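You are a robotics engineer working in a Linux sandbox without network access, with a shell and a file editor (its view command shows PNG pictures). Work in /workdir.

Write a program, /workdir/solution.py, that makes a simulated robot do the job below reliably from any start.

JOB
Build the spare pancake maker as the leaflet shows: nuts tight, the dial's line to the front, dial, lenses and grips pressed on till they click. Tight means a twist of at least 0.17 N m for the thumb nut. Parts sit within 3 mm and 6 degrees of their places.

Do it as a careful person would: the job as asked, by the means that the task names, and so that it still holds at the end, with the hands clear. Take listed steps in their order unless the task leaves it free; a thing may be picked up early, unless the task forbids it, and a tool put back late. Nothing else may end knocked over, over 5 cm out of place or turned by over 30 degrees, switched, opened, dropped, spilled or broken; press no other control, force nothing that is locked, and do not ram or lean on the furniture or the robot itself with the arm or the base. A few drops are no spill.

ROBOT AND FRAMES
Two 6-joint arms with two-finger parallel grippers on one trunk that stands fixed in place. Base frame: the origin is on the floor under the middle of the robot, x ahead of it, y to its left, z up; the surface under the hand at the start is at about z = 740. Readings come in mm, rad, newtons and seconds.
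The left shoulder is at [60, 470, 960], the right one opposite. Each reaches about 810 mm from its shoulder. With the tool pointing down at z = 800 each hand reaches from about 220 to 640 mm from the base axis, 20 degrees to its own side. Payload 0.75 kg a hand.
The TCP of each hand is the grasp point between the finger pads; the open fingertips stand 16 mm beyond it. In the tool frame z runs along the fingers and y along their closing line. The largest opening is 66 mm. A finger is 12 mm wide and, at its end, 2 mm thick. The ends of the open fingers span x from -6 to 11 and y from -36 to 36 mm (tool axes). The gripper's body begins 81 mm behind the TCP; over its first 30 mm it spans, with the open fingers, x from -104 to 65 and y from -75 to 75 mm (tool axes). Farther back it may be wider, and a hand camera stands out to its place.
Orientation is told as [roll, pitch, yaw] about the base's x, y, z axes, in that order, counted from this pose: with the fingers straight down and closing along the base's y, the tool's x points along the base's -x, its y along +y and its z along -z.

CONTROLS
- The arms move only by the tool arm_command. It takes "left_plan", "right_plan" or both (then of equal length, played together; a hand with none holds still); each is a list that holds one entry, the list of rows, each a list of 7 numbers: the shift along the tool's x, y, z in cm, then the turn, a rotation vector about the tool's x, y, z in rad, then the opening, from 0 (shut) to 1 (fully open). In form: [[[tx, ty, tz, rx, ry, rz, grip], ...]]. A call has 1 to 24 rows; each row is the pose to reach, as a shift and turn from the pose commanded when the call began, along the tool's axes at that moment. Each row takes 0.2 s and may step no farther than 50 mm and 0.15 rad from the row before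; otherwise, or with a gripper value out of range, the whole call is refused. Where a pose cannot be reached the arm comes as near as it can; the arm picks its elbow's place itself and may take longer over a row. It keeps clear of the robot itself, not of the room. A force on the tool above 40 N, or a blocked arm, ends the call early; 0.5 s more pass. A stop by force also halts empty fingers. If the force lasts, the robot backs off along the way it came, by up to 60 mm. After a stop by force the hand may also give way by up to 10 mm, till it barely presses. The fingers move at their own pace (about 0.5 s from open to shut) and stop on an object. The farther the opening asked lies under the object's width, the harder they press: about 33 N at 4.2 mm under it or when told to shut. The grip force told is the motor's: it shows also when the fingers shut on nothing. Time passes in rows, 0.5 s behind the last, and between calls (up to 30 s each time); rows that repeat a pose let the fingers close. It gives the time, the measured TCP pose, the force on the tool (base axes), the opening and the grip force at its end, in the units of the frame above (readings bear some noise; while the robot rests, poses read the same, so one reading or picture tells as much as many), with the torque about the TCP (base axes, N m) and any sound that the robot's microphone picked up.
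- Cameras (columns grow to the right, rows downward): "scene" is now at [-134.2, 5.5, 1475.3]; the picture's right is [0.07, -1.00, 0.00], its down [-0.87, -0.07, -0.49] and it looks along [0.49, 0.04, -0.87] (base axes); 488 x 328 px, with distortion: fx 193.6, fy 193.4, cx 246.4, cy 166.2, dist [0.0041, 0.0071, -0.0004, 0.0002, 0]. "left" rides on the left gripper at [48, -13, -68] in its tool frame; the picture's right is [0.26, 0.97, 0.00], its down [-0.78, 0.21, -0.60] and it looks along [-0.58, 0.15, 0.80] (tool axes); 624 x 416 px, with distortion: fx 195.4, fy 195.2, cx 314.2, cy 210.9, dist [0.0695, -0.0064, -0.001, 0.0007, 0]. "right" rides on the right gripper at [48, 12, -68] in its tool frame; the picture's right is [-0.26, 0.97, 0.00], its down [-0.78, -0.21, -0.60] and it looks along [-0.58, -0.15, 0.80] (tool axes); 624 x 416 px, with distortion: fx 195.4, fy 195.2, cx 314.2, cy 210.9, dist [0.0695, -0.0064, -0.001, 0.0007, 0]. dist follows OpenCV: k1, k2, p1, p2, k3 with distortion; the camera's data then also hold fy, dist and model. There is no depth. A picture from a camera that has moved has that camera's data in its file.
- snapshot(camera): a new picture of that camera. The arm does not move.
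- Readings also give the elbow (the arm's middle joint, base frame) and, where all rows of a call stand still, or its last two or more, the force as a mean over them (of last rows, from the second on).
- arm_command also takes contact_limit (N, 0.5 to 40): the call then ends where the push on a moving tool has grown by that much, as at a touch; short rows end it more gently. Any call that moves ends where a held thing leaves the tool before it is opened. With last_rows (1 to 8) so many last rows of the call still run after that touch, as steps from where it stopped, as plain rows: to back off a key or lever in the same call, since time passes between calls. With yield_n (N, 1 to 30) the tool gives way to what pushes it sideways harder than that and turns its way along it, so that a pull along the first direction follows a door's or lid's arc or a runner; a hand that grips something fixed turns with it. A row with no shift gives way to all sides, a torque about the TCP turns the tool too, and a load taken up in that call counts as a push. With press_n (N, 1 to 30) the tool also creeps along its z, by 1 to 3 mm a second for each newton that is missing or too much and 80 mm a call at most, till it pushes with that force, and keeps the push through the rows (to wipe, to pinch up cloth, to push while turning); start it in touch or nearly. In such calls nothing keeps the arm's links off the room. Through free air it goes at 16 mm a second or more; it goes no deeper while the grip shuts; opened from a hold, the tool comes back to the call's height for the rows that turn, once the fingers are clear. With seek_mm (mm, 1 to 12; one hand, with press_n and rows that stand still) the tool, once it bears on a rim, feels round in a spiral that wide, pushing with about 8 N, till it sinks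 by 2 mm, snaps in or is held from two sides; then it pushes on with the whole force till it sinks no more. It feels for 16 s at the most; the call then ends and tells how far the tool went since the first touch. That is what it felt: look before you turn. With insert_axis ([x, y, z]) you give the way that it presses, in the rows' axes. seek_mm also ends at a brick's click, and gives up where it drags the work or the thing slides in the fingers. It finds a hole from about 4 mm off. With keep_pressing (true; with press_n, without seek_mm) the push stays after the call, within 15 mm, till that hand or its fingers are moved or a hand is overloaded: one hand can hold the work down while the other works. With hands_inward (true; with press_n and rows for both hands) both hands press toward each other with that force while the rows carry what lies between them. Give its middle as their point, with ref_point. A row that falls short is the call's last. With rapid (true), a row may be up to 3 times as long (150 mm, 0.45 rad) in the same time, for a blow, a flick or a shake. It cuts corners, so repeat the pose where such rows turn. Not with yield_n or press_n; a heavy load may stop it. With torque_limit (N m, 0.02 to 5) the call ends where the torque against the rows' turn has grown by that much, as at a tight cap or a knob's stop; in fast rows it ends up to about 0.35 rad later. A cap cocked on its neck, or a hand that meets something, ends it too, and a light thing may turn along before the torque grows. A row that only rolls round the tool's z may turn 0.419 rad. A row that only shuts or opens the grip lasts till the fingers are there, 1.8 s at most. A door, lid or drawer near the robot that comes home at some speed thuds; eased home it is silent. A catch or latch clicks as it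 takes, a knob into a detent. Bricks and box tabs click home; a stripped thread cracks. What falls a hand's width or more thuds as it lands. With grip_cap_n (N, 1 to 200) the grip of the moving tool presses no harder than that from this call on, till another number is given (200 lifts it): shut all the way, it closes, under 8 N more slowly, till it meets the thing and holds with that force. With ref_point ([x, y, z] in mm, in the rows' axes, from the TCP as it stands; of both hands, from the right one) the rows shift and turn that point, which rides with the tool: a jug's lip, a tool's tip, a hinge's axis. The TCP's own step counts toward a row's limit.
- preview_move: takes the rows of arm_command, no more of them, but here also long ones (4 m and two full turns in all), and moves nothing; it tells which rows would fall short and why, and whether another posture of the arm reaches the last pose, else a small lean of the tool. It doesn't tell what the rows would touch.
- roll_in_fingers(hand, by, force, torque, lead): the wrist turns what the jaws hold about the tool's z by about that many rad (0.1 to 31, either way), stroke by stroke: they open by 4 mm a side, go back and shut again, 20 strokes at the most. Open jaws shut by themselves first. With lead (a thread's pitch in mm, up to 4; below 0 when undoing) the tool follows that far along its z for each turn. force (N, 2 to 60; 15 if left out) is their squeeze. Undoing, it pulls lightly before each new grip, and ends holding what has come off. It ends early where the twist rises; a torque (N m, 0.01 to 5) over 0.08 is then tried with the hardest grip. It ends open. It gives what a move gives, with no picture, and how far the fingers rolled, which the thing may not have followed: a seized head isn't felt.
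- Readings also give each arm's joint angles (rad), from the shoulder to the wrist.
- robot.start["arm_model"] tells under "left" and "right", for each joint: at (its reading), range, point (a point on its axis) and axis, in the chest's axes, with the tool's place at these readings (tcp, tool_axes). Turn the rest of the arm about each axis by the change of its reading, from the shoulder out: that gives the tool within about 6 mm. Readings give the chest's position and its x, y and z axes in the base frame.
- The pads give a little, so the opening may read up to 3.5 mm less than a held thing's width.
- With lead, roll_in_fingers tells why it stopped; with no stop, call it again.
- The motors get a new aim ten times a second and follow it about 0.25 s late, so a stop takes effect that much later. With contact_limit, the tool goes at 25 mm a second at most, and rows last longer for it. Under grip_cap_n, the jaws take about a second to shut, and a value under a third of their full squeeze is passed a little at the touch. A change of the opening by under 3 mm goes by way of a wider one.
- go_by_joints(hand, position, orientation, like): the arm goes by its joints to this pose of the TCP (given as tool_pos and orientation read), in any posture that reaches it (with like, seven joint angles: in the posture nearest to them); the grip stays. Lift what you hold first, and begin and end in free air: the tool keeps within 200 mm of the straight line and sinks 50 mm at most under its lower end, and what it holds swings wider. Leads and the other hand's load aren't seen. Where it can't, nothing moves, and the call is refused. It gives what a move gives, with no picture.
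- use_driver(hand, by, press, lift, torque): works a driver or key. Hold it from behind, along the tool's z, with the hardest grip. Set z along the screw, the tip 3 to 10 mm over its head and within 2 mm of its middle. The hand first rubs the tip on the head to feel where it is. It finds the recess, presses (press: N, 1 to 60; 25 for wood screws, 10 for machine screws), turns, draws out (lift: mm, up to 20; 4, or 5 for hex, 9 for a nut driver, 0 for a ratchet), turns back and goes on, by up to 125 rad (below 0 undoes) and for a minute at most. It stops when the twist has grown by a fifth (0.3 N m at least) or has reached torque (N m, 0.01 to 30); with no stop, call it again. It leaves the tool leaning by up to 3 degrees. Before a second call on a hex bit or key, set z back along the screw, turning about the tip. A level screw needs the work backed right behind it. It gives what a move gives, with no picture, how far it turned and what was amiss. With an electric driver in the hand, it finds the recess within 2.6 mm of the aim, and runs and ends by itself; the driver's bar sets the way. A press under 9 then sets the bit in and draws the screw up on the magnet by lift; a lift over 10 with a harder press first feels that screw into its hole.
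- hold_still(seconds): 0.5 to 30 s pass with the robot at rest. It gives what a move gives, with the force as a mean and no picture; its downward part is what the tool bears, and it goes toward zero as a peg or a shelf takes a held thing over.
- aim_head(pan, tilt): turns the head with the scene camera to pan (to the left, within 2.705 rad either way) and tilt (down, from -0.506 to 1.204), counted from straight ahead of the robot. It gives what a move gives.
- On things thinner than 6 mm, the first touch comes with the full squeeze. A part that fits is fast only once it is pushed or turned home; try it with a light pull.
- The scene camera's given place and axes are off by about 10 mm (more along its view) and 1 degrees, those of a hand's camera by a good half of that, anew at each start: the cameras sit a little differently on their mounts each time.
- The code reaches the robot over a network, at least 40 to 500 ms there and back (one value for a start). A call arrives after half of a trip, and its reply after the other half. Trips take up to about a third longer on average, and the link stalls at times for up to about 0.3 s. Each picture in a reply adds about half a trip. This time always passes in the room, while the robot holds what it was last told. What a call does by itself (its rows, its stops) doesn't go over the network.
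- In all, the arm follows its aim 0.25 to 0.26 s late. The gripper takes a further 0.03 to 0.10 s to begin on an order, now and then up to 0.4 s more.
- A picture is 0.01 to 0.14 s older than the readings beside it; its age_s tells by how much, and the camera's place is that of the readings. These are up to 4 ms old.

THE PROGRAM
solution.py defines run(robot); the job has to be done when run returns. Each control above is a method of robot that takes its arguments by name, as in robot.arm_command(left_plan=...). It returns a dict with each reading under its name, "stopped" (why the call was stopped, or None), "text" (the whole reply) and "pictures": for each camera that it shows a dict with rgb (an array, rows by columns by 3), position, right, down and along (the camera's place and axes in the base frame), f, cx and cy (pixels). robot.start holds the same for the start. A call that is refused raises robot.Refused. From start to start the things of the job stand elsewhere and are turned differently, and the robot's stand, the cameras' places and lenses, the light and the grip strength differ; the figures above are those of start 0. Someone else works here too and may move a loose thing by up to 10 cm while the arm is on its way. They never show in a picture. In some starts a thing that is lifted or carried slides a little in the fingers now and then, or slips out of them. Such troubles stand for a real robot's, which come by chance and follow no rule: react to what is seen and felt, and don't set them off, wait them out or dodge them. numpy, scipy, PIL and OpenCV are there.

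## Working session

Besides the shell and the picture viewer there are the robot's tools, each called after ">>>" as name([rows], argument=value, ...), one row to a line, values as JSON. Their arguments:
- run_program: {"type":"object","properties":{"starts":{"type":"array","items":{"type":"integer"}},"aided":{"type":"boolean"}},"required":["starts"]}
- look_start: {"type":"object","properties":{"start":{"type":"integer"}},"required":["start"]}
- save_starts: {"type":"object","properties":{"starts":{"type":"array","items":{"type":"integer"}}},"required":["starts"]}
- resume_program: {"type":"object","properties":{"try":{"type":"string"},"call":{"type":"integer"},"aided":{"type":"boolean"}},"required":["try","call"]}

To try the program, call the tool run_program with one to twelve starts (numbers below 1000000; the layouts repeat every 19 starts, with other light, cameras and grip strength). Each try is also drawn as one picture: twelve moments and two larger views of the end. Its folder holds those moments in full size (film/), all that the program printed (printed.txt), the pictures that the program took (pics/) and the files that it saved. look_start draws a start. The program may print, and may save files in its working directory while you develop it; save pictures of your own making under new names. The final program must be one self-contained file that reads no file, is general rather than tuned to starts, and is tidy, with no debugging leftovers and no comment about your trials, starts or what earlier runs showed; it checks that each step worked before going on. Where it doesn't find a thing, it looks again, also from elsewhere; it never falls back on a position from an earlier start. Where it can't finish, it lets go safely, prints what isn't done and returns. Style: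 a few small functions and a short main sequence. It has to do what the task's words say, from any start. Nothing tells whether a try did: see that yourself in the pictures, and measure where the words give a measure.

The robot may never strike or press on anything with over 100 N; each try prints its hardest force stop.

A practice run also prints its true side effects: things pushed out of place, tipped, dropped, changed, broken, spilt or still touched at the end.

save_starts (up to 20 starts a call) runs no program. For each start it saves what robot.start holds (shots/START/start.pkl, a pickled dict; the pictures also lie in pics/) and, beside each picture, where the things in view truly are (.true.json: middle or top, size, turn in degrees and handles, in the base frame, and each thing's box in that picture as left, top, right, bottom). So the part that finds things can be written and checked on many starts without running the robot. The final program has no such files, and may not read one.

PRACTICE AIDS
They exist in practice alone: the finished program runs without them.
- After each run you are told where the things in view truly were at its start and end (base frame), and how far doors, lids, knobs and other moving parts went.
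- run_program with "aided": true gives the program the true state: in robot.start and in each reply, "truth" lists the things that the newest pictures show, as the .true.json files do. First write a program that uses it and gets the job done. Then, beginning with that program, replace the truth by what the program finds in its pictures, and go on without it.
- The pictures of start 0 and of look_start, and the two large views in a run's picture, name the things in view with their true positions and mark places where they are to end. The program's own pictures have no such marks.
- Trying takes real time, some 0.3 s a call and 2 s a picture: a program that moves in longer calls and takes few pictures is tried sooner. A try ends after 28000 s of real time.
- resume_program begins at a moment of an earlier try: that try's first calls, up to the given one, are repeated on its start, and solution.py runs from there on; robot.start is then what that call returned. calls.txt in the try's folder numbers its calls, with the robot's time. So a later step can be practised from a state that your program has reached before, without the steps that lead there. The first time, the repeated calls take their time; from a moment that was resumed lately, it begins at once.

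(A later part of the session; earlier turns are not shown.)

```bash
cd /workdir; cat src/j_find.py src/m_main.py
```

```text
# ---------------------------------------------------------------- finding the parts by their colours

CELL, SHEEN = 2.5, 180
TONES = np.array([(1 / 3, 1 / 3, 1 / 3), (1, 0, -1), (-0.5, 1, -0.5)], np.float32)
FLOOR = np.stack(np.meshgrid(np.arange(150, 800, CELL), np.arange(-700, 700, CELL), TABLE, indexing="ij"), -1)[:, :, 0]
LARGEST_FIRST = ["housing", "plate", "shield", "element", "cover", "thermostat", "insulator", "grip", "dial", "fuse",
                 "nut", "red lens", "green lens"]


def tones(rgb):
    """Brightness, red against blue, and green against both."""
    return np.log(np.asarray(rgb, np.float32) + 8) @ TONES.T


def colour_of(tone):
    return np.exp(np.linalg.solve(TONES, tone)) - 8


def contrast(seen, ground):
    return np.nan_to_num((seen - tones(ground)) / (0.4, 0.15, 0.15)).astype(np.float32)


def likeness(seen, colour):
    vivid = norm(tones(colour)[1:] - tones(BLUE)[1:])
    return np.exp(-0.5 * norm((seen - tones(colour)) / (0.45, 0.07 + 0.22 * vivid, 0.06 + 0.2 * vivid)) ** 2)


def draw(bodies, eye, rays, ground):
    """The colours of bodies on a ground along rays. The sides of metal parts mirror the ground."""
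    _, colour, face = first_hit(bodies, eye, rays)
    metal = np.where(face[:, None] % 2, SHEEN, 0.63 * np.array(ground))
    return np.where(face[:, None] > 0, np.where(np.isnan(colour), metal, colour), ground)


def fine(image):
    return image - cv2.GaussianBlur(image, (0, 0), 4)


@dataclass
class Drawing:
    """How much of a picture's contrast a part at a pose explains, what share of the contrast round it that is,
    and how well the fine detail agrees."""
    gain: float
    share: float
    detail: float
    kind: str
    frame: np.ndarray


class Sight:
    """A hand's last picture in tones, corrected so that the table has its own, to be read at points in the room."""

    def __init__(self, hand):
        self.hand, self.view, self.image = hand, hand.view, tones(hand.view.rgb)
        if hand.cast is None:
            seen = self.at(FLOOR[50:-50:3, 100:-100:3]).reshape(-1, 3)
            seen = seen[seen[:, 1] <= np.nanmedian(seen[:, 1])]
            hand.cast = np.median(seen, 0) - tones(BLUE)
        self.image -= hand.cast

    def at(self, points):
        """The tones where the points show; not a number where they do not."""
        points = carry(inverse(self.hand.camera()), points)
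        seen = self.view.colours(self.view.project(points), self.image)
        return np.where(self.view.shows(points)[..., None], seen, np.nan)

    def candidates(self, kind, level):
        """Places at that level that show about the right patch of colour, the best first."""
        colour, height, kernel = patch_of(kind)
        places = FLOOR + UP * (level - TABLE)
        score = cv2.filter2D(np.nan_to_num(likeness(self.at(places + UP * height), colour)), -1, kernel)
        peaks = (score >= cv2.dilate(score, np.ones((len(kernel) // 2,) * 2))) & (score > 0.2)
        return places[peaks][np.argsort(-score[peaks])]

    def drawings(self, kinds, frame, slack, count, company=()):
        """Draws a part of each kind, with the (kind, pose in its frame) in its company, turned in so many ways, and
        shifts each drawing over the picture by up to slack cells, to where it explains the most contrast.
        A part that may have fallen, and so is of several kinds, need not lie on the table."""
        eye, cell = self.hand.camera()[:3, 3], max(radius_of(kind) + height_of(kind) / 2 + 6 for kind in kinds) / 28
        span = np.arange(-28 - slack, 29 + slack) * cell
        points = np.stack(np.meshgrid(span, span, height_of(kinds[0]) / 2, indexing="ij"), -1)[:, :, 0] + frame[:3, 3]
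        ground = colour_of(np.nanmedian(self.at(points), (0, 1))) if len(kinds) > 1 else BLUE
        seen, rays = contrast(self.at(points), ground), points[slack:slack + 57, slack:slack + 57].reshape(-1, 3) - eye
        blur, results = norm(frame[:3, 3] - eye) / self.view.focal[0] / cell, []
        for kind in kinds:
            for turned in frame @ turns(count)[:max(count // HOLDS[kind].symmetry, 1)]:
                bodies = [(MODELS[kind], turned)] + [(MODELS[name], turned @ place) for name, place in company]
                colours = cv2.GaussianBlur(draw(bodies, eye, rays, ground).reshape(57, 57, 3), (0, 0), blur)
                drawn = contrast(tones(colours), ground)
                gains = 2 * cv2.matchTemplate(seen, drawn, cv2.TM_CCORR) - (drawn ** 2).sum()
                x, y = np.unravel_index(gains.argmax(), gains.shape)
                near = cv2.dilate(norm(drawn), np.ones((9, 9))) > 0.5
                results.append(Drawing(gains.max(), gains.max() / ((seen[x:x + 57, y:y + 57][near] ** 2).sum() + 1),
                                       cv2.matchTemplate(fine(seen), fine(drawn), cv2.TM_CCORR_NORMED).max(),
                                       kind, shifted(turned, cell * (np.r_[x, y, slack] - slack))))
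        return results

    def best_drawing(self, *arguments):
        return max(self.drawings(*arguments), key=lambda drawing: drawing.gain)

    def shows(self, kind, frame):
        """The share of a part that would show, if it is near enough to be made out."""
        points = carry(inverse(self.hand.camera()) @ frame, relief(kind)[::3])
        return self.view.shows(points).mean() * (norm(points.mean(0)) < 400 + 2.5 * radius_of(kind))

    def bare_table(self):
        """Points on the table where nothing stands."""
        blue = (likeness(self.at(FLOOR), BLUE) > 0.5) & (norm(FLOOR - self.hand.camera()[:3, 3]) < 500)
        return FLOOR[cv2.morphologyEx(blue.astype(np.uint8), cv2.MORPH_OPEN, np.ones((9, 9))) > 0]


def company_of(bench, part):
    return [(other.kind, other.place.value) for other in bench.parts if other.carrier is part]


@functools.cache
def patch_of(kind):
    """A part's main colour, how high that lies, and a filter that answers to it however the part is turned."""
    points = relief(kind)
    colours = draw([(MODELS[kind], np.eye(4))], 1e5 * UP, points - 1e5 * UP, BLUE)
    colour = np.median(colours, 0)
    points = points[(colours == colour).all(1)]
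    rings = np.arange(0, 1.1 * np.percentile(norm(points[:, :2]), 80) + 14, CELL)
    share = np.minimum(np.histogram(norm(points[:, :2]), rings)[0] * 4 / (math.pi * np.diff(rings ** 2)), 1)
    radius = np.hypot(*np.meshgrid(*[np.r_[-rings[:0:-1], rings]] * 2))
    kernel = np.interp(radius, rings[1:] - CELL / 2, share)
    centred = (kernel - kernel[radius <= rings[-1]].mean()) * (radius <= rings[-1])
    return colour, np.median(points[:, 2]), centred / (centred * kernel).sum()


def missing(bench):
    wanted = Counter(["housing"] + [step.kind for step in LEAFLET])
    return wanted - Counter(proper(part.kind) for part in bench.parts if not part.lost)


def orient(bench, sight, part):
    """Checks how a part is turned, which its edges alone do not settle."""
    drawing = sight.best_drawing([part.kind], part.frame(), 0, 48, company_of(bench, part))
    angle = yaw_of(drawing.frame) - yaw_of(part.frame())
    if abs(wrap(angle, 2 * math.pi / HOLDS[part.kind].symmetry)) > 0.14:
        before = bench.match(sight.hand, part)[1].quality
        bench.spin(part, angle)
        if bench.match(sight.hand, part)[1].quality < before:
            bench.spin(part, -angle)
        bench.see(sight.hand, part)


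def confirm(bench, hand, part, frame, least=0.5):
    """Takes a part to be at a pose where its colours show. Returns whether its edges show there too."""
    bench.hand_over(part, part.carrier, frame, (100, 100, 0.3, 0.002, 0.002, 0.1))
    prediction = bench.predict(hand, part)
    line_of_sight = unit(inverse(prediction[0])[:3, 3])
    across = (np.eye(3) - np.outer(line_of_sight, line_of_sight)) / (2 + radius_of(part.kind) / 15) ** 2
    bench.belief.learn(prediction, Fit(prediction[0], np.pad(across, (0, 3)), 0.0))
    return bench.see(hand, part, 5, least=least)


def adopt(bench, sight, drawing, floor, company):
    """Takes on a new part if it can be confirmed."""
    part = bench.add(drawing.kind, drawing.frame, np.zeros(6))
    part.carrier, part.doubtful = under(bench, part), bench.table_edges is not None
    for name, place in company:
        bench.add(name, place, np.zeros(6)).carrier = part
    if bool(part.carrier) == (floor > TABLE) and confirm(bench, sight.hand, part, drawing.frame):
        orient(bench, sight, part)
    else:
        bench.forget(part)


def discover(bench, sight, kind, floor, height=0.0, company=()):
    """Looks for parts of a kind at a height over a floor, where the known parts leave that floor bare."""
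    eye, found = sight.hand.camera()[:3, 3], []
    kinds = [kind] if bench.table_edges is None else ways_to_lie(kind)

    def bare(place):
        rays = place + [(*polar(radius_of(kind) / 2, angle), patch_of(kind)[1]) for angle in range(0, 360, 45)] - eye
        known = [(MODELS[part.kind], part.frame()) for part in bench.parts if (part.kind, kind) != ("rest", "element")]
        levels = np.maximum(eye[2] + first_hit(known, eye, rays)[0] * rays[:, 2], TABLE)
        return (np.abs(levels - floor) < 1.5).mean() > 0.7
    for place in sight.candidates(kind, floor + height):
        if len(found) < 5 and sight.shows(kind, pose(place)) > 0.6 and bare(place):
            found.append(sight.best_drawing(kinds, pose(place), 8, 24, company))
    for drawing in sorted(found, key=lambda drawing: -drawing.share):
        in_full_view = sight.shows(drawing.kind, drawing.frame) > 0.85
        if drawing.share > 0.3 and missing(bench)[kind] and in_full_view and bare(drawing.frame[:3, 3]):
            adopt(bench, sight, drawing, floor, company)


def discover_element(bench, sight, kind, floor):
    """The element lies on its rest at first. Once it has left that, it may also lie flat."""
    height, taken = height_of("rest"), bench.loose("rest")
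    discover(bench, sight, kind, floor, height, [] if taken else [("rest", pose(-UP * height))])
    if taken and missing(bench)[kind]:
        discover(bench, sight, kind, floor)


def find_again(bench, sight, housing):
    """Looks for the housing, with all that is built into it, round where it was."""
    before = housing.frame()
    best = sight.best_drawing(["housing"], before, 16, 48, company_of(bench, housing))
    plausible = best.share > 0.3 and sight.shows("housing", best.frame) > 0.6
    if plausible and not confirm(bench, sight.hand, housing, best.frame):
        bench.hand_over(housing, None, before, 20 * SHOVE)


def scan(bench, hand, floors):
    """Matches the known parts to the hand's last picture, and looks on the floors for those that are missing.
    What was taken for a small part on the table, but belongs to a big one, is forgotten."""
    sight = Sight(hand)
    for kind in LARGEST_FIRST:
        for part in bench.loose(kind):
            if part.lost:
                find_again(bench, sight, part)
            elif sight.shows(kind, part.frame()) > 0.5:
                bench.see(hand, part, 4, 40)
    for kind, floor in itertools.product(LARGEST_FIRST * (not any(part.lost for part in bench.parts)), floors):
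        for part in bench.loose(kind):
            if not part.carrier and under(bench, part):
                bench.forget(part)
        if missing(bench)[kind]:
            (discover_element if kind == "element" else discover)(bench, sight, kind, floor)
    return sight


# ---------------------------------------------------------------- the job

LOOKOUTS = [(375, 90, 1140, -0.26, 0.2), (490, 330, 1050, -0.26, 0.17), (330, 150, 1010, -0.26, 0.1),
            (330, 380, 1000, -0.1, 0.1), (450, 270, 960, -1.9, 0), (430, 250, 960, 1.3, 0)]
MORE_LOOKOUTS = [(450, 100, 980, -0.26, 0.2), (560, 400, 980, 0.3, 0.2), (400, 80, 940, -1.5, 0), (420, 480, 960, 1.3, 0),
                 (540, 250, 950, -1.3, 0), (280, 60, 930, -0.3, 0), (400, 300, 930, -2.7, 0)]
TRAYS = {"housing": 10, "shield": 2.3, "plate": 5, "cover": 28}
ATTEMPTS = 10


def lookouts(bench, places):
    """Each hand with its poses for looking round. The places are (x, y, z, yaw, lean) for the left hand."""
    return [(hand, hand_pose(hand.side, (x, side * y, z), side * yaw) @ pose(rotation=about_y(-lean)))
            for hand, side in zip(bench.hands, (1, -1)) for x, y, z, yaw, lean in places]


def look_from(bench, hand, tool, floors=(TABLE,)):
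    hand.grip = 1.0
    travel(bench, hand, tool)
    hand.look()
    bench.see_fingers(hand)
    return scan(bench, hand, floors)


def survey(bench):
    """Finds the parts and the table's outline, and learns how wrong the arms' readings are."""
    for hand in bench.hands:
        hand.jump(hand.posture(parking(hand)))
    bare = np.vstack([look_from(bench, *lookout).bare_table() for lookout in lookouts(bench, LOOKOUTS)])
    bench.table_edges = ConvexHull(np.vstack([bare[bare[:, 0] < 600], surfaces(bench.parts)])[:, :2]).equations
    for part in bench.parts:
        bench.loosen(part, 1.5 * (part.carrier is None))


def search(bench):
    """Looks for what is lost or missing, first from where its last known place shows best: on the table, and
    failing that in the big parts."""
    lost = [part for part in bench.parts if part.lost]
    near = lost[0].frame()[:3, 3] if lost else np.array([450, 0, TABLE])
    for part in lost:
        if part.kind != "housing":
            bench.leave_rest(part)
            bench.forget(part)

    def remoteness(lookout):
        place = carry(inverse(lookout[1] @ lookout[0].mount.value), near)
        return norm(place) * (3 - 2 * unit(place)[2])
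    nearest = sorted(lookouts(bench, LOOKOUTS + MORE_LOOKOUTS), key=remoteness)
    trays = [part.frame()[2, 3] + TRAYS[part.kind] for part in bench.parts if part.kind in TRAYS]
    for floors, lookout in itertools.product(([TABLE], trays), nearest):
        if missing(bench):
            look_from(bench, *lookout, floors)
    if missing(bench):
        raise Trouble("not found: " + ", ".join(missing(bench)))


def set_right(bench):
    """Looks closely at the small parts that may have fallen over, and stands them up again."""
    for _ in range(8):
        for part in bench.parts:
            if part.doubtful and len(ways_to_lie(part.kind)) > 1:
                examine(bench, part)
        fallen = [part for part in bench.parts if part.kind in FALLEN]
        if not fallen:
            return
        stand_up(bench, fallen[0])
        search(bench)
    raise Trouble(f"the {proper(fallen[0].kind)} cannot be stood up")


def clear_for(bench, plan):
    """Moves the parts that are in a plan's way, each to where it can be taken from later."""
    site = plan.goal[-1] if plan.part.kind == "housing" else bench.named("housing").frame()
    for part in plan.blockers:
        step = [step for step in LEAFLET if step.kind == part.kind][::-1][bench.loose(part.kind)[::-1].index(part)]
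        relay(bench, relay_plan(bench, part, seat_costs(bench, step, site).min(2), plan.area))
    return plan


def better_site(bench, steps):
    """A plan for moving the housing if that is needed now. The hot plate will cover the wall that it is moved by."""
    housing = bench.named("housing")

    def needs(site):
        if steps[0].kind == "plate":
            return site_costs(bench, steps, site[None])[0] / 2
        return seat_costs(bench, steps[0], site).min()
    laden = any(part.carrier is housing and not part.step for part in bench.parts)
    if bench.loose("plate") and not laden and needs(housing.frame()) > 2.6:
        plan = drag_plan(bench, housing, lambda sites: site_costs(bench, steps, sites))
        if needs(housing.frame()) > needs(plan.goal[-1]) + 1.2:
            return plan


def advance(bench, steps):
    """Does what the first of the steps needs next. After some attempts, a more awkward way will do."""
    step, parts = steps[0], bench.loose(steps[0].kind)
    if bench.built_in(step):
        return screw_down(bench, bench.built_in(step))
    move = better_site(bench, steps)
    if move:
        return drag(bench, clear_for(bench, move))
    onward = seat_costs(bench, step, bench.named("housing").frame())
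    if step.kind == "plate":
        plans = pair_plans(bench, parts[0], step, parts[0].frame(), pick_costs(bench, parts[0])[..., None] + onward)
    else:
        plans = [min((direct_plan(bench, part, step, onward) for part in parts), key=lambda plan: plan.cost)]
    if max(plan.cost for plan in plans) < HARD + 2 * max(bench.attempts[step] - 3, 0):
        fit_part(bench, plans, step)
    elif step.kind == "plate":
        drag(bench, clear_for(bench, plate_drag_plan(bench, parts[0], step, onward)))
    else:
        plans = [relay_plan(bench, part, onward.min(2)) for part in parts]
        relay(bench, clear_for(bench, min(plans, key=lambda plan: plan.cost)))


def has_fallen(bench, part):
    """A part that has slipped out where it was lifted, or over its seat, is expected there. Any other is lost."""
    here, site = part.frame(), bench.named("housing").frame()
    places = [part.home] + [site @ step.seat for step in to_do(bench) if step.kind == part.kind]
    levels = [place[2, 3] for place in places if norm(place[:2, 3] - here[:2, 3]) < 15]
    fallen = upright(*here[:2, 3], max(levels, default=TABLE), yaw_of(here))
    bench.hand_over(part, under(bench, part), fallen, (3, 3, 2, 0.02, 0.02, 0.05))
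    part.lost = not (levels and part.carrier)


def free_hands(bench):
    """Puts back what a failed step has left in the hands, and opens them."""
    for part in [part for part in bench.parts if isinstance(part.carrier, Holder)]:
        holder, part.doubtful = part.carrier, True
        holder.relax()
        empty = [hand for hand in holder.hands if hand.opening < 2]
        for hand in empty:
            hand.weight, hand.grip = 0.0, 0.6
        if len(empty) < len(holder.hands):
            holder.rise(25)
            put_down(bench, holder, part.home)
        else:
            has_fallen(bench, part)
            holder.held = None
    for hand in bench.hands:
        if hand.grip == 0:
            let_go(hand, max(hand.opening, 20) + 8)


def to_do(bench):
    return [step for step in LEAFLET
            if not bench.built_in(step) or step.finish == "screw" and not is_tight(bench.built_in(step))]


def work(bench):
    """Gets the hands free and the parts known, and goes on with the leaflet."""
    if bench.table_edges is None:
        survey(bench)
    free_hands(bench)
    search(bench)
    set_right(bench)
    advance(bench, to_do(bench))


def withdraw(bench):
    free_hands(bench)
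    for hand in bench.hands:
        park(hand)


def succeeds(action, bench):
    try:
        action(bench)
    except (Trouble, bench.robot.Refused, ValueError, LookupError) as trouble:
        print("Setback:", trouble)
        for hand in bench.hands:
            hand.mishaps.append(hand.frame())
        return False
    return True


def run(robot):
    bench = Bench(robot)
    while to_do(bench) and bench.attempts[to_do(bench)[0]] < ATTEMPTS:
        bench.attempts[to_do(bench)[0]] += 1
        succeeds(work, bench)
    any(succeeds(withdraw, bench) for _ in range(3))
    left = [step.kind for step in to_do(bench)]
    print("Not done: " + ", ".join(left) if left else "The pancake maker is built.")
```

```bash
cd /workdir; cat src/k_moves.py
```

```text
# ---------------------------------------------------------------- taking, carrying and setting down

def lowest_point(holder, frame):
    """How low the fingers and what they hold would reach at a pose."""
    points = [carry(inverse(holder.frame()) @ hand.frame(), hand_points(FULL_OPENING)) for hand in holder.hands]
    if holder.held:
        points += [carry(holder.held.place.value, relief(holder.held.kind)[::7] * (1, 1, top)) for top in (0, 1)]
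    return carry(frame, np.vstack(points))[:, 2].min()


def make_room(bench, holder, tool):
    """Parks the other hand if it is free and too near."""
    for other in bench.hands:
        its_y, own_y = other.frame()[1, 3], tool[1, 3]
        if other not in holder.hands and other.grip and abs(its_y) < 380 + 0.5 * abs(own_y) * (its_y * own_y > 0):
            park(other)


def travel(bench, holder, tool):
    """Goes up, across over all the parts, and down to the pose."""
    make_room(bench, holder, tool)
    tops = [part.frame()[2, 3] + height_of(part.kind) for part in bench.parts if part is not holder.held]
    cruise = max(tops + [TABLE]) + 18
    way = [shifted(frame, UP * max(cruise - lowest_point(holder, frame), 0)) for frame in holder.way_to(tool)]
    if not all(hand.aim_known for hand in holder.hands):
        holder.rise(way[0][2, 3] - holder.frame()[2, 3])
    pace = 0.4 if len(holder.hands) == 2 else 0.7 if holder.held else 1.0
    holder.move((holder.straight(holder.frame(), way[0]), pace / 2), ([holder.posture(frame) for frame in way[1:]], pace),
                (holder.straight(way[-1], tool), pace / 2))


def parking(hand):
    return hand_pose(hand.side, SHOULDERS[hand.side] + (300, 0, -20), 0)


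def park(hand):
    """Takes the hand out of the other one's way."""
    hand.rise(max(TABLE + 130 - hand.frame()[2, 3], 0), 0.6)
    hand.move(([hand.posture(parking(hand))], 1.0))


def view_poses(hand, part, distance):
    return np.array([hand_pose(hand.side, part.frame()[:3, 3], yaw, lean) @ pose((20, 0, -distance))
                     for yaw in np.arange(16) * math.pi / 8 for lean in (0, 0.2, 0.4)])


def overlook(bench, hand, part, anew=False):
    """Goes to where the hand's camera shows a whole part; if anew, from another side than now."""
    tools = view_poses(hand, part, 60 + radius_of(part.kind))
    costs = strain(bench, tools)[bench.hands.index(hand)] + (2 if anew else -0.5) * tools[:, :3, 0] @ hand.frame()[:3, 0]
    hand.grip, tool = 1.0, tools[costs.argmin()]
    travel(bench, hand, shifted(tool, UP * max(TABLE + 95 - tool[2, 3], 0)))


def close_looks(bench, part, count):
    """Looks at a small part from near, from so many sides."""
    tools = np.vstack([view_poses(hand, part, distance) for hand in bench.hands for distance in (60, 85, 110)])
    costs = awkwardness(bench, tools, HOLDS[part.kind], FULL_OPENING, bulk(bench.parts)) + tools[:, 2, 3] / 25
    hand, costs = bench.hands[costs.min(1).argmin()], costs[costs.min(1).argmin()]
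    for _ in range(count):
        hand.grip, tool = 1.0, tools[costs.argmin()]
        travel(bench, hand, tool)
        hand.look()
        yield Sight(hand)
        costs = costs + 1.5 * (1 + tools[:, :3, 0] @ tool[:3, 0]) ** 2


def examine(bench, part):
    """Tells whether a part stands, which is the likelier, or how it lies."""
    kinds, scores = ways_to_lie(part.kind), 0
    for sight in close_looks(bench, part, 3):
        drawings = sight.drawings(kinds, upright(*part.frame()[:3, 3]), 8, 24)
        scores = scores + np.array([drawing.detail + 0.015 * (drawing.kind == kinds[0]) for drawing in drawings])
    best = drawings[scores.argmax()]
    part.kind, part.doubtful = best.kind, False
    if not confirm(bench, sight.hand, part, best.frame, 0.38):
        part.lost = True
        raise Trouble(f"the {proper(part.kind)} cannot be made out")


def look_at(bench, hand, part):
    """Sees a part and what it stands on."""
    hand.look()
    if part.carrier:
        bench.track(hand, part.carrier)
    if part.step:
        bench.see(hand, part, 2, 25)
    else:
        bench.track(hand, part)


def reach_round(bench, plan):
    """Brings the open fingers round a part, looking twice on the way down."""
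    hand, part, hold = plan.hand, plan.part, HOLDS[plan.part.kind]
    planned, clear = part.frame(), min(height_of(part.kind) - hold.height, 16) + 6

    def over(height):
        return shifted(part.frame() @ plan.grasp, UP * height)
    if part.kind == "element" and not under(bench, part):
        overlook(bench, hand, part)
        look_at(bench, hand, part)
        orient(bench, Sight(hand), part)
    hand.grip = min((hold.width + 16) / FULL_OPENING, 1.0)
    travel(bench, hand, over(clear + 40))
    look_at(bench, hand, part)
    if not part.carrier and radius_of(part.kind) < 75 and part.kind not in FALLEN:
        orient(bench, Sight(hand), part)
    if norm(step_between(planned, part.frame()) * (1, 1, 1, 0, 0, 40)) > 15:
        part.lost = not part.carrier and radius_of(part.kind) > 75
        raise Trouble(f"the {part.kind} has been moved")
    hand.settle(over(clear + 6), within=2.0)
    look_at(bench, hand, part)
    hand.settle(over(clear + 4), within=2.5)
    hand.move((hand.straight(hand.frame(), over(0)), 0.25))
    hand.settle(over(0), within=1.0)


def has_hold(holder, part):
    hold = HOLDS[part.kind]
    return all(max(hold.width - hold.slack, 0.5) < hand.opening < hold.width + 2 for hand in holder.hands)


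def grasp(bench, plan):
    """Closes the hand on a part. A small one is drawn to the middle between the fingers."""
    hand, part = plan.hand, plan.part
    reach_round(bench, plan)
    hand.shut()
    if not has_hold(hand, part):
        part.lost, part.doubtful = not part.carrier, True
        raise Trouble(f"the fingers missed the {part.kind}")
    bench.belief.blur(part.place, (0.5, 0.5, 0, 0, 0, 0.01))
    if part.kind not in FOOTPRINTS:
        aside = carry(inverse(hand.frame()) @ part.frame() @ plan.grasp, PINCH)[1]
        part.place.value = part.place.value @ inverse(part.frame()) @ shifted(part.frame(), -aside * hand.frame()[:3, 1])


def check_hold(bench, holder):
    if not has_hold(holder, holder.held):
        raise Trouble(f"the {holder.held.kind} has slipped")
    bench.see_held(holder)


def pick(bench, *plans):
    """Lifts a part with one hand or with both, and sees how it sits in the fingers."""
    part = plans[0].part
    for plan in plans:
        grasp(bench, plan)
    bench.leave_rest(part)
    if not part.carrier:
        part.home = part.frame()
    holder = plans[0].hand if len(plans) == 1 else Pair([plan.hand for plan in plans])
    bench.hand_over(part, holder, part.frame(), (0.6, 0.6, 0.5, 0.008, 0.008, 0.025 if len(plans) == 1 else 0.005))
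    holder.held = part
    for hand in holder.hands:
        hand.weight, hand.weight_at = HOLDS[part.kind].weight / len(plans), PINCH
    holder.rise(30, 0.25)
    holder.look()
    check_hold(bench, holder)
    return holder


def let_go(holder, width):
    holder.held = None
    for hand in holder.hands:
        hand.weight = 0.0
    holder.relax()
    holder.set_opening(width + 8)
    holder.rise(40)


def holding(hand, frame):
    """The tool pose that brings the held part to a pose, and the point of the tool that the part stands on."""
    return frame @ inverse(hand.held.place.value), hand.held.place.value[:3, 3]


def touch_down(bench, holder, goal):
    travel(bench, holder, holding(holder, shifted(goal, UP * 25))[0])
    holder.look()
    bench.see_held(holder)
    holder.settle(*holding(holder, shifted(goal, UP * 4)), within=3)
    holder.tap(*holding(holder, goal), 3)


def put_down(bench, holder, goal):
    """Stands the held part on a flat place."""
    part = holder.held
    touch_down(bench, holder, goal)
    part.home = upright(*part.frame()[:2, 3], goal[2, 3], yaw_of(part.frame()))
    bench.hand_over(part, under(bench, part), part.home, (1, 1, 0.2, 0.002, 0.002, 0.04))
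    let_go(holder, HOLDS[part.kind].width)
    holder.look()
    bench.track(holder, part)


def relay(bench, plan):
    if plan.cost > 4 * HARD:
        raise Trouble(f"the {plan.part.kind} is out of reach")
    pick(bench, plan)
    put_down(bench, plan.hand, plan.goal)


def stand_up(bench, part):
    """Turns a fallen part back, or first takes it to where that can be done. Afterwards it has to be found anew."""
    plan = righting_plan(bench, part)
    if plan.cost > 1.3 * HARD:
        return relay(bench, fetching_plan(bench, part))
    touch_down(bench, pick(bench, plan), plan.goal)
    bench.hand_over(part, None, part.frame(), SHOVE)
    part.lost = True
    let_go(plan.hand, plan.hand.opening + 4)


def drag(bench, plan):
    """Slides a big part over the table along the plan's way."""
    hand, part = plan.hand, plan.part
    grasp(bench, plan)
    with contextlib.suppress(Halt):
        for frame in [*plan.goal[1:], plan.goal[-1]]:
            hand.bias_doubt += 0.01 ** 2
            hand.move((hand.straight(hand.frame(), frame @ plan.grasp), 0.15))
    frame = hand.frame() @ inverse(plan.grasp)
    bench.hand_over(part, None, upright(*frame[:2, 3], TABLE, yaw_of(frame)), (1.5, 1.5, 0.2, 0.001, 0.001, 0))
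    bench.belief.blur(part.place, (0, 0, 0, 0, 0, 0.1), axes=adjoint(pose(carry(plan.grasp, PINCH))))
    hand.bias[:] = 0
    let_go(hand, HOLDS[part.kind].width)
    hand.look()
    bench.track(hand, part)


# ---------------------------------------------------------------- fitting a part

NUDGES = [(0, 0), (0, 0), (1.1, 0), (-1.1, 0), (0, 1.1), (0, -1.1), (2, 0), (-2, 0), (1.2, 1.4), (-1.2, -1.4),
          (1.2, -1.4), (-1.2, 1.4)]


def seat_frame(bench, step, seat):
    """Where a seat is now; it goes with the part that it is on."""
    base = bench.named(step.base)
    return base.frame() @ (inverse(base.step.seat) @ seat if base.step else seat)


def check_view(bench, holder, step):
    """Looks at the housing, at the part that the step builds on, and at the held part."""
    holder.look()
    if holder.held:
        check_hold(bench, holder)
    bench.loosen(bench.named("housing"), 0.3)
    bench.track(holder, bench.named("housing"))
    if step.base != "housing":
        bench.see(holder.hands[0], bench.named(step.base), 2, 25, 0.42)


def lower(bench, hand, step, seat):
    """Lowers the held part through its gates. Where it catches, it is lifted and tried a little to one side."""
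    def at(height, nudge=(0, 0)):
        ahead = unit(hand.hands[0].camera()[:3, 2] * (1, 1, 0))
        return holding(hand, shifted(seat_frame(bench, step, seat), UP * height + nudge[0] * ahead
                                     + nudge[1] * np.cross(UP, ahead)))

    def height():
        return -hand.miss(*at(0))[2]

    def passes(gate, nudge, depth):
        hand.tap(*at(gate, nudge), depth)
        return height() < gate - 2.4
    travel(bench, hand, at(step.gates[0] + 25)[0])
    check_view(bench, hand, step)
    for gate in step.gates:
        for nudge in NUDGES:
            hand.settle(*at(gate + 3), within=1.0)
            check_view(bench, hand, step)
            hand.settle(*at(gate + 2.5, nudge), within=0.8, tries=2)
            if passes(gate, nudge, 4.5) or passes(gate, nudge, 8):
                break
        else:
            raise Trouble(f"the {step.kind} does not go in")
    while height() > 3:
        before = height()
        hand.move(([hand.toward(*at(max(before - 7, -1)))], 0.15), learn=False)
        if height() > before - 1.5:
            break
    if step.finish == "lay":
        check_view(bench, hand, step)
        hand.settle(*at(0.5), within=0.8)


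def press_home(hand, step):
    """Presses the held part onto its seat; one that clicks, ever harder till it does."""
    if len(hand.hands) == 2:
        return hand.tap(hand.frame(), PINCH, 3)
    hand.weight, point = 0.0, hand.held.place.value[:3, 3]
    for force in {"click": (4, 8, 12, 17, 23), "lay": ()}.get(step.finish, (3,)):
        hand.press(force, point)
        if "snap" in hand.heard:
            return
    if step.finish == "click":
        raise Trouble(f"the {step.kind} did not click")


def sits(bench, holder, part, step):
    """Whether a part that was let go is seen in its seat, and down all round. In doubt it is looked at again from
    elsewhere."""
    loose_fit, hand = step.finish == "lay", holder.hands[0]
    for look in range(loose_fit, 3):
        if look:
            overlook(bench, hand, part, look == 2)
        viewer = hand if look else holder
        try:
            check_view(bench, viewer, step)
        except Trouble:
            continue
        part.lost = not any([bench.see(one, part, 4, least=0.42) for one in viewer.hands])
        miss = step_between(seat_frame(bench, step, step.seat), part.frame())
        if not part.lost and miss[2] + radius_of(part.kind) * norm(miss[3:5]) > 2.8:
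            return False
        if not part.lost and norm(miss[:2]) < (2.0 if loose_fit else 2.6) and norm(miss[3:]) < 0.09:
            return True
        bench.belief.blur(part.place, (1, 1, 1.5, 0.02, 0.02, 0.04))
    return False


def fit_part(bench, plans, step):
    """Takes a part to its seat and checks that it is there. A click is proof of that."""
    holder, part, seat = pick(bench, *plans), plans[0].part, plans[0].goal
    holder.heard = ""
    lower(bench, holder, step, seat)
    press_home(holder, step)
    bench.hand_over(part, bench.named("housing"), part.frame() @ inverse(seat) @ step.seat,
                    (0.8, 0.8, 1.0, 0.02, 0.02, 0.02))
    if step.finish == "click":
        bench.build_in(part, step)
    let_go(holder, HOLDS[part.kind].width)
    if not part.step:
        if not sits(bench, holder, part, step):
            raise Trouble(f"the {part.kind} does not sit right")
        bench.build_in(part, step)
        bench.see(holder.hands[0], part, 2, 25)


# ---------------------------------------------------------------- screwing a nut down

STROKE, PITCH, THREAD, LIGHT_GRIP = 2.9, 1.0, 6.0, 14
SEATED, TIGHT, FIRM = 0.15, 0.21, 0.3


def wind_back(bench, hand, nut):
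    """Winds the open hand back and centres it on the nut. Returns the twist that the wrist's own friction takes."""
    hand.relax()
    hand.set_opening(42)
    if not hand.aim_known:
        hand.rise(4)
    hand.roll(-STROKE - hand.aim[5])
    idle = -hand.twist
    bench.loosen(nut.carrier, 2)
    look_at(bench, hand, nut)
    over = nut.frame()[:3, 3] + UP * (HOLDS["nut"].height + 1.5) + PINCH
    hand.settle(hand_pose(hand.side, over, yaw_of(hand.frame()) + math.pi), tries=5)
    return idle


def stroke(hand, nut):
    """Turns the nut on; near the thread's end slowly and with the full grip. Returns whether it has met a twist there."""
    running = (nut.turned + 2 * STROKE) / (2 * math.pi) * PITCH < THREAD - 0.6
    hand.shut(LIGHT_GRIP if running else 200)
    if not has_hold(hand, nut):
        raise Trouble("the fingers missed the nut")
    start = hand.joints[5]
    with contextlib.suppress(Halt):
        hand.roll(STROKE - hand.aim[5], 2.9 if running else 0.45, torque_limit=SEATED)
    nut.turned += hand.joints[5] - start
    nut.place.value[2, 3] = nut.step.seat[2, 3] - min(nut.turned / (2 * math.pi) * PITCH, THREAD)
    return not running and hand.joints[5] < STROKE - 0.1


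def tighten(hand, idle):
    """Turns on in small steps till the twist is firm or the fingers begin to roll over the nut's flats.
    Returns the greatest twist."""
    twists, greatest = [0.0], 0.0
    with contextlib.suppress(Halt):
        while len(twists) <= 30 and hand.aim[5] < HIGHEST[5] + 0.04:
            hand.roll(0.03)
            twists.append(hand.twist - idle)
            greatest = max(greatest, np.mean(twists[-2:]))
            if greatest > FIRM or greatest > max(TIGHT, np.mean(twists[-3:]) + 0.07):
                break
    return greatest


def is_tight(nut):
    """Whether a nut has taken a firm twist, or twice one that is safely over what is asked."""
    return sum((twist > TIGHT) + int(twist > FIRM) for twist in nut.twists) >= 2


def screw_down(bench, nut):
    """Turns a nut down its stud till it is tight."""
    plan = screw_plan(bench, nut)
    hand, idle = plan.hand, []
    reach_round(bench, plan)
    while not is_tight(nut):
        if len(idle) > 12:
            raise Trouble("the nut does not come tight")
        idle.append(wind_back(bench, hand, nut))
        if stroke(hand, nut):
            nut.twists += (tighten(hand, np.mean(idle)),)
    let_go(hand, HOLDS["nut"].width + 8)
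    bench.loosen(nut.carrier, 2)
    look_at(bench, hand, nut)
```

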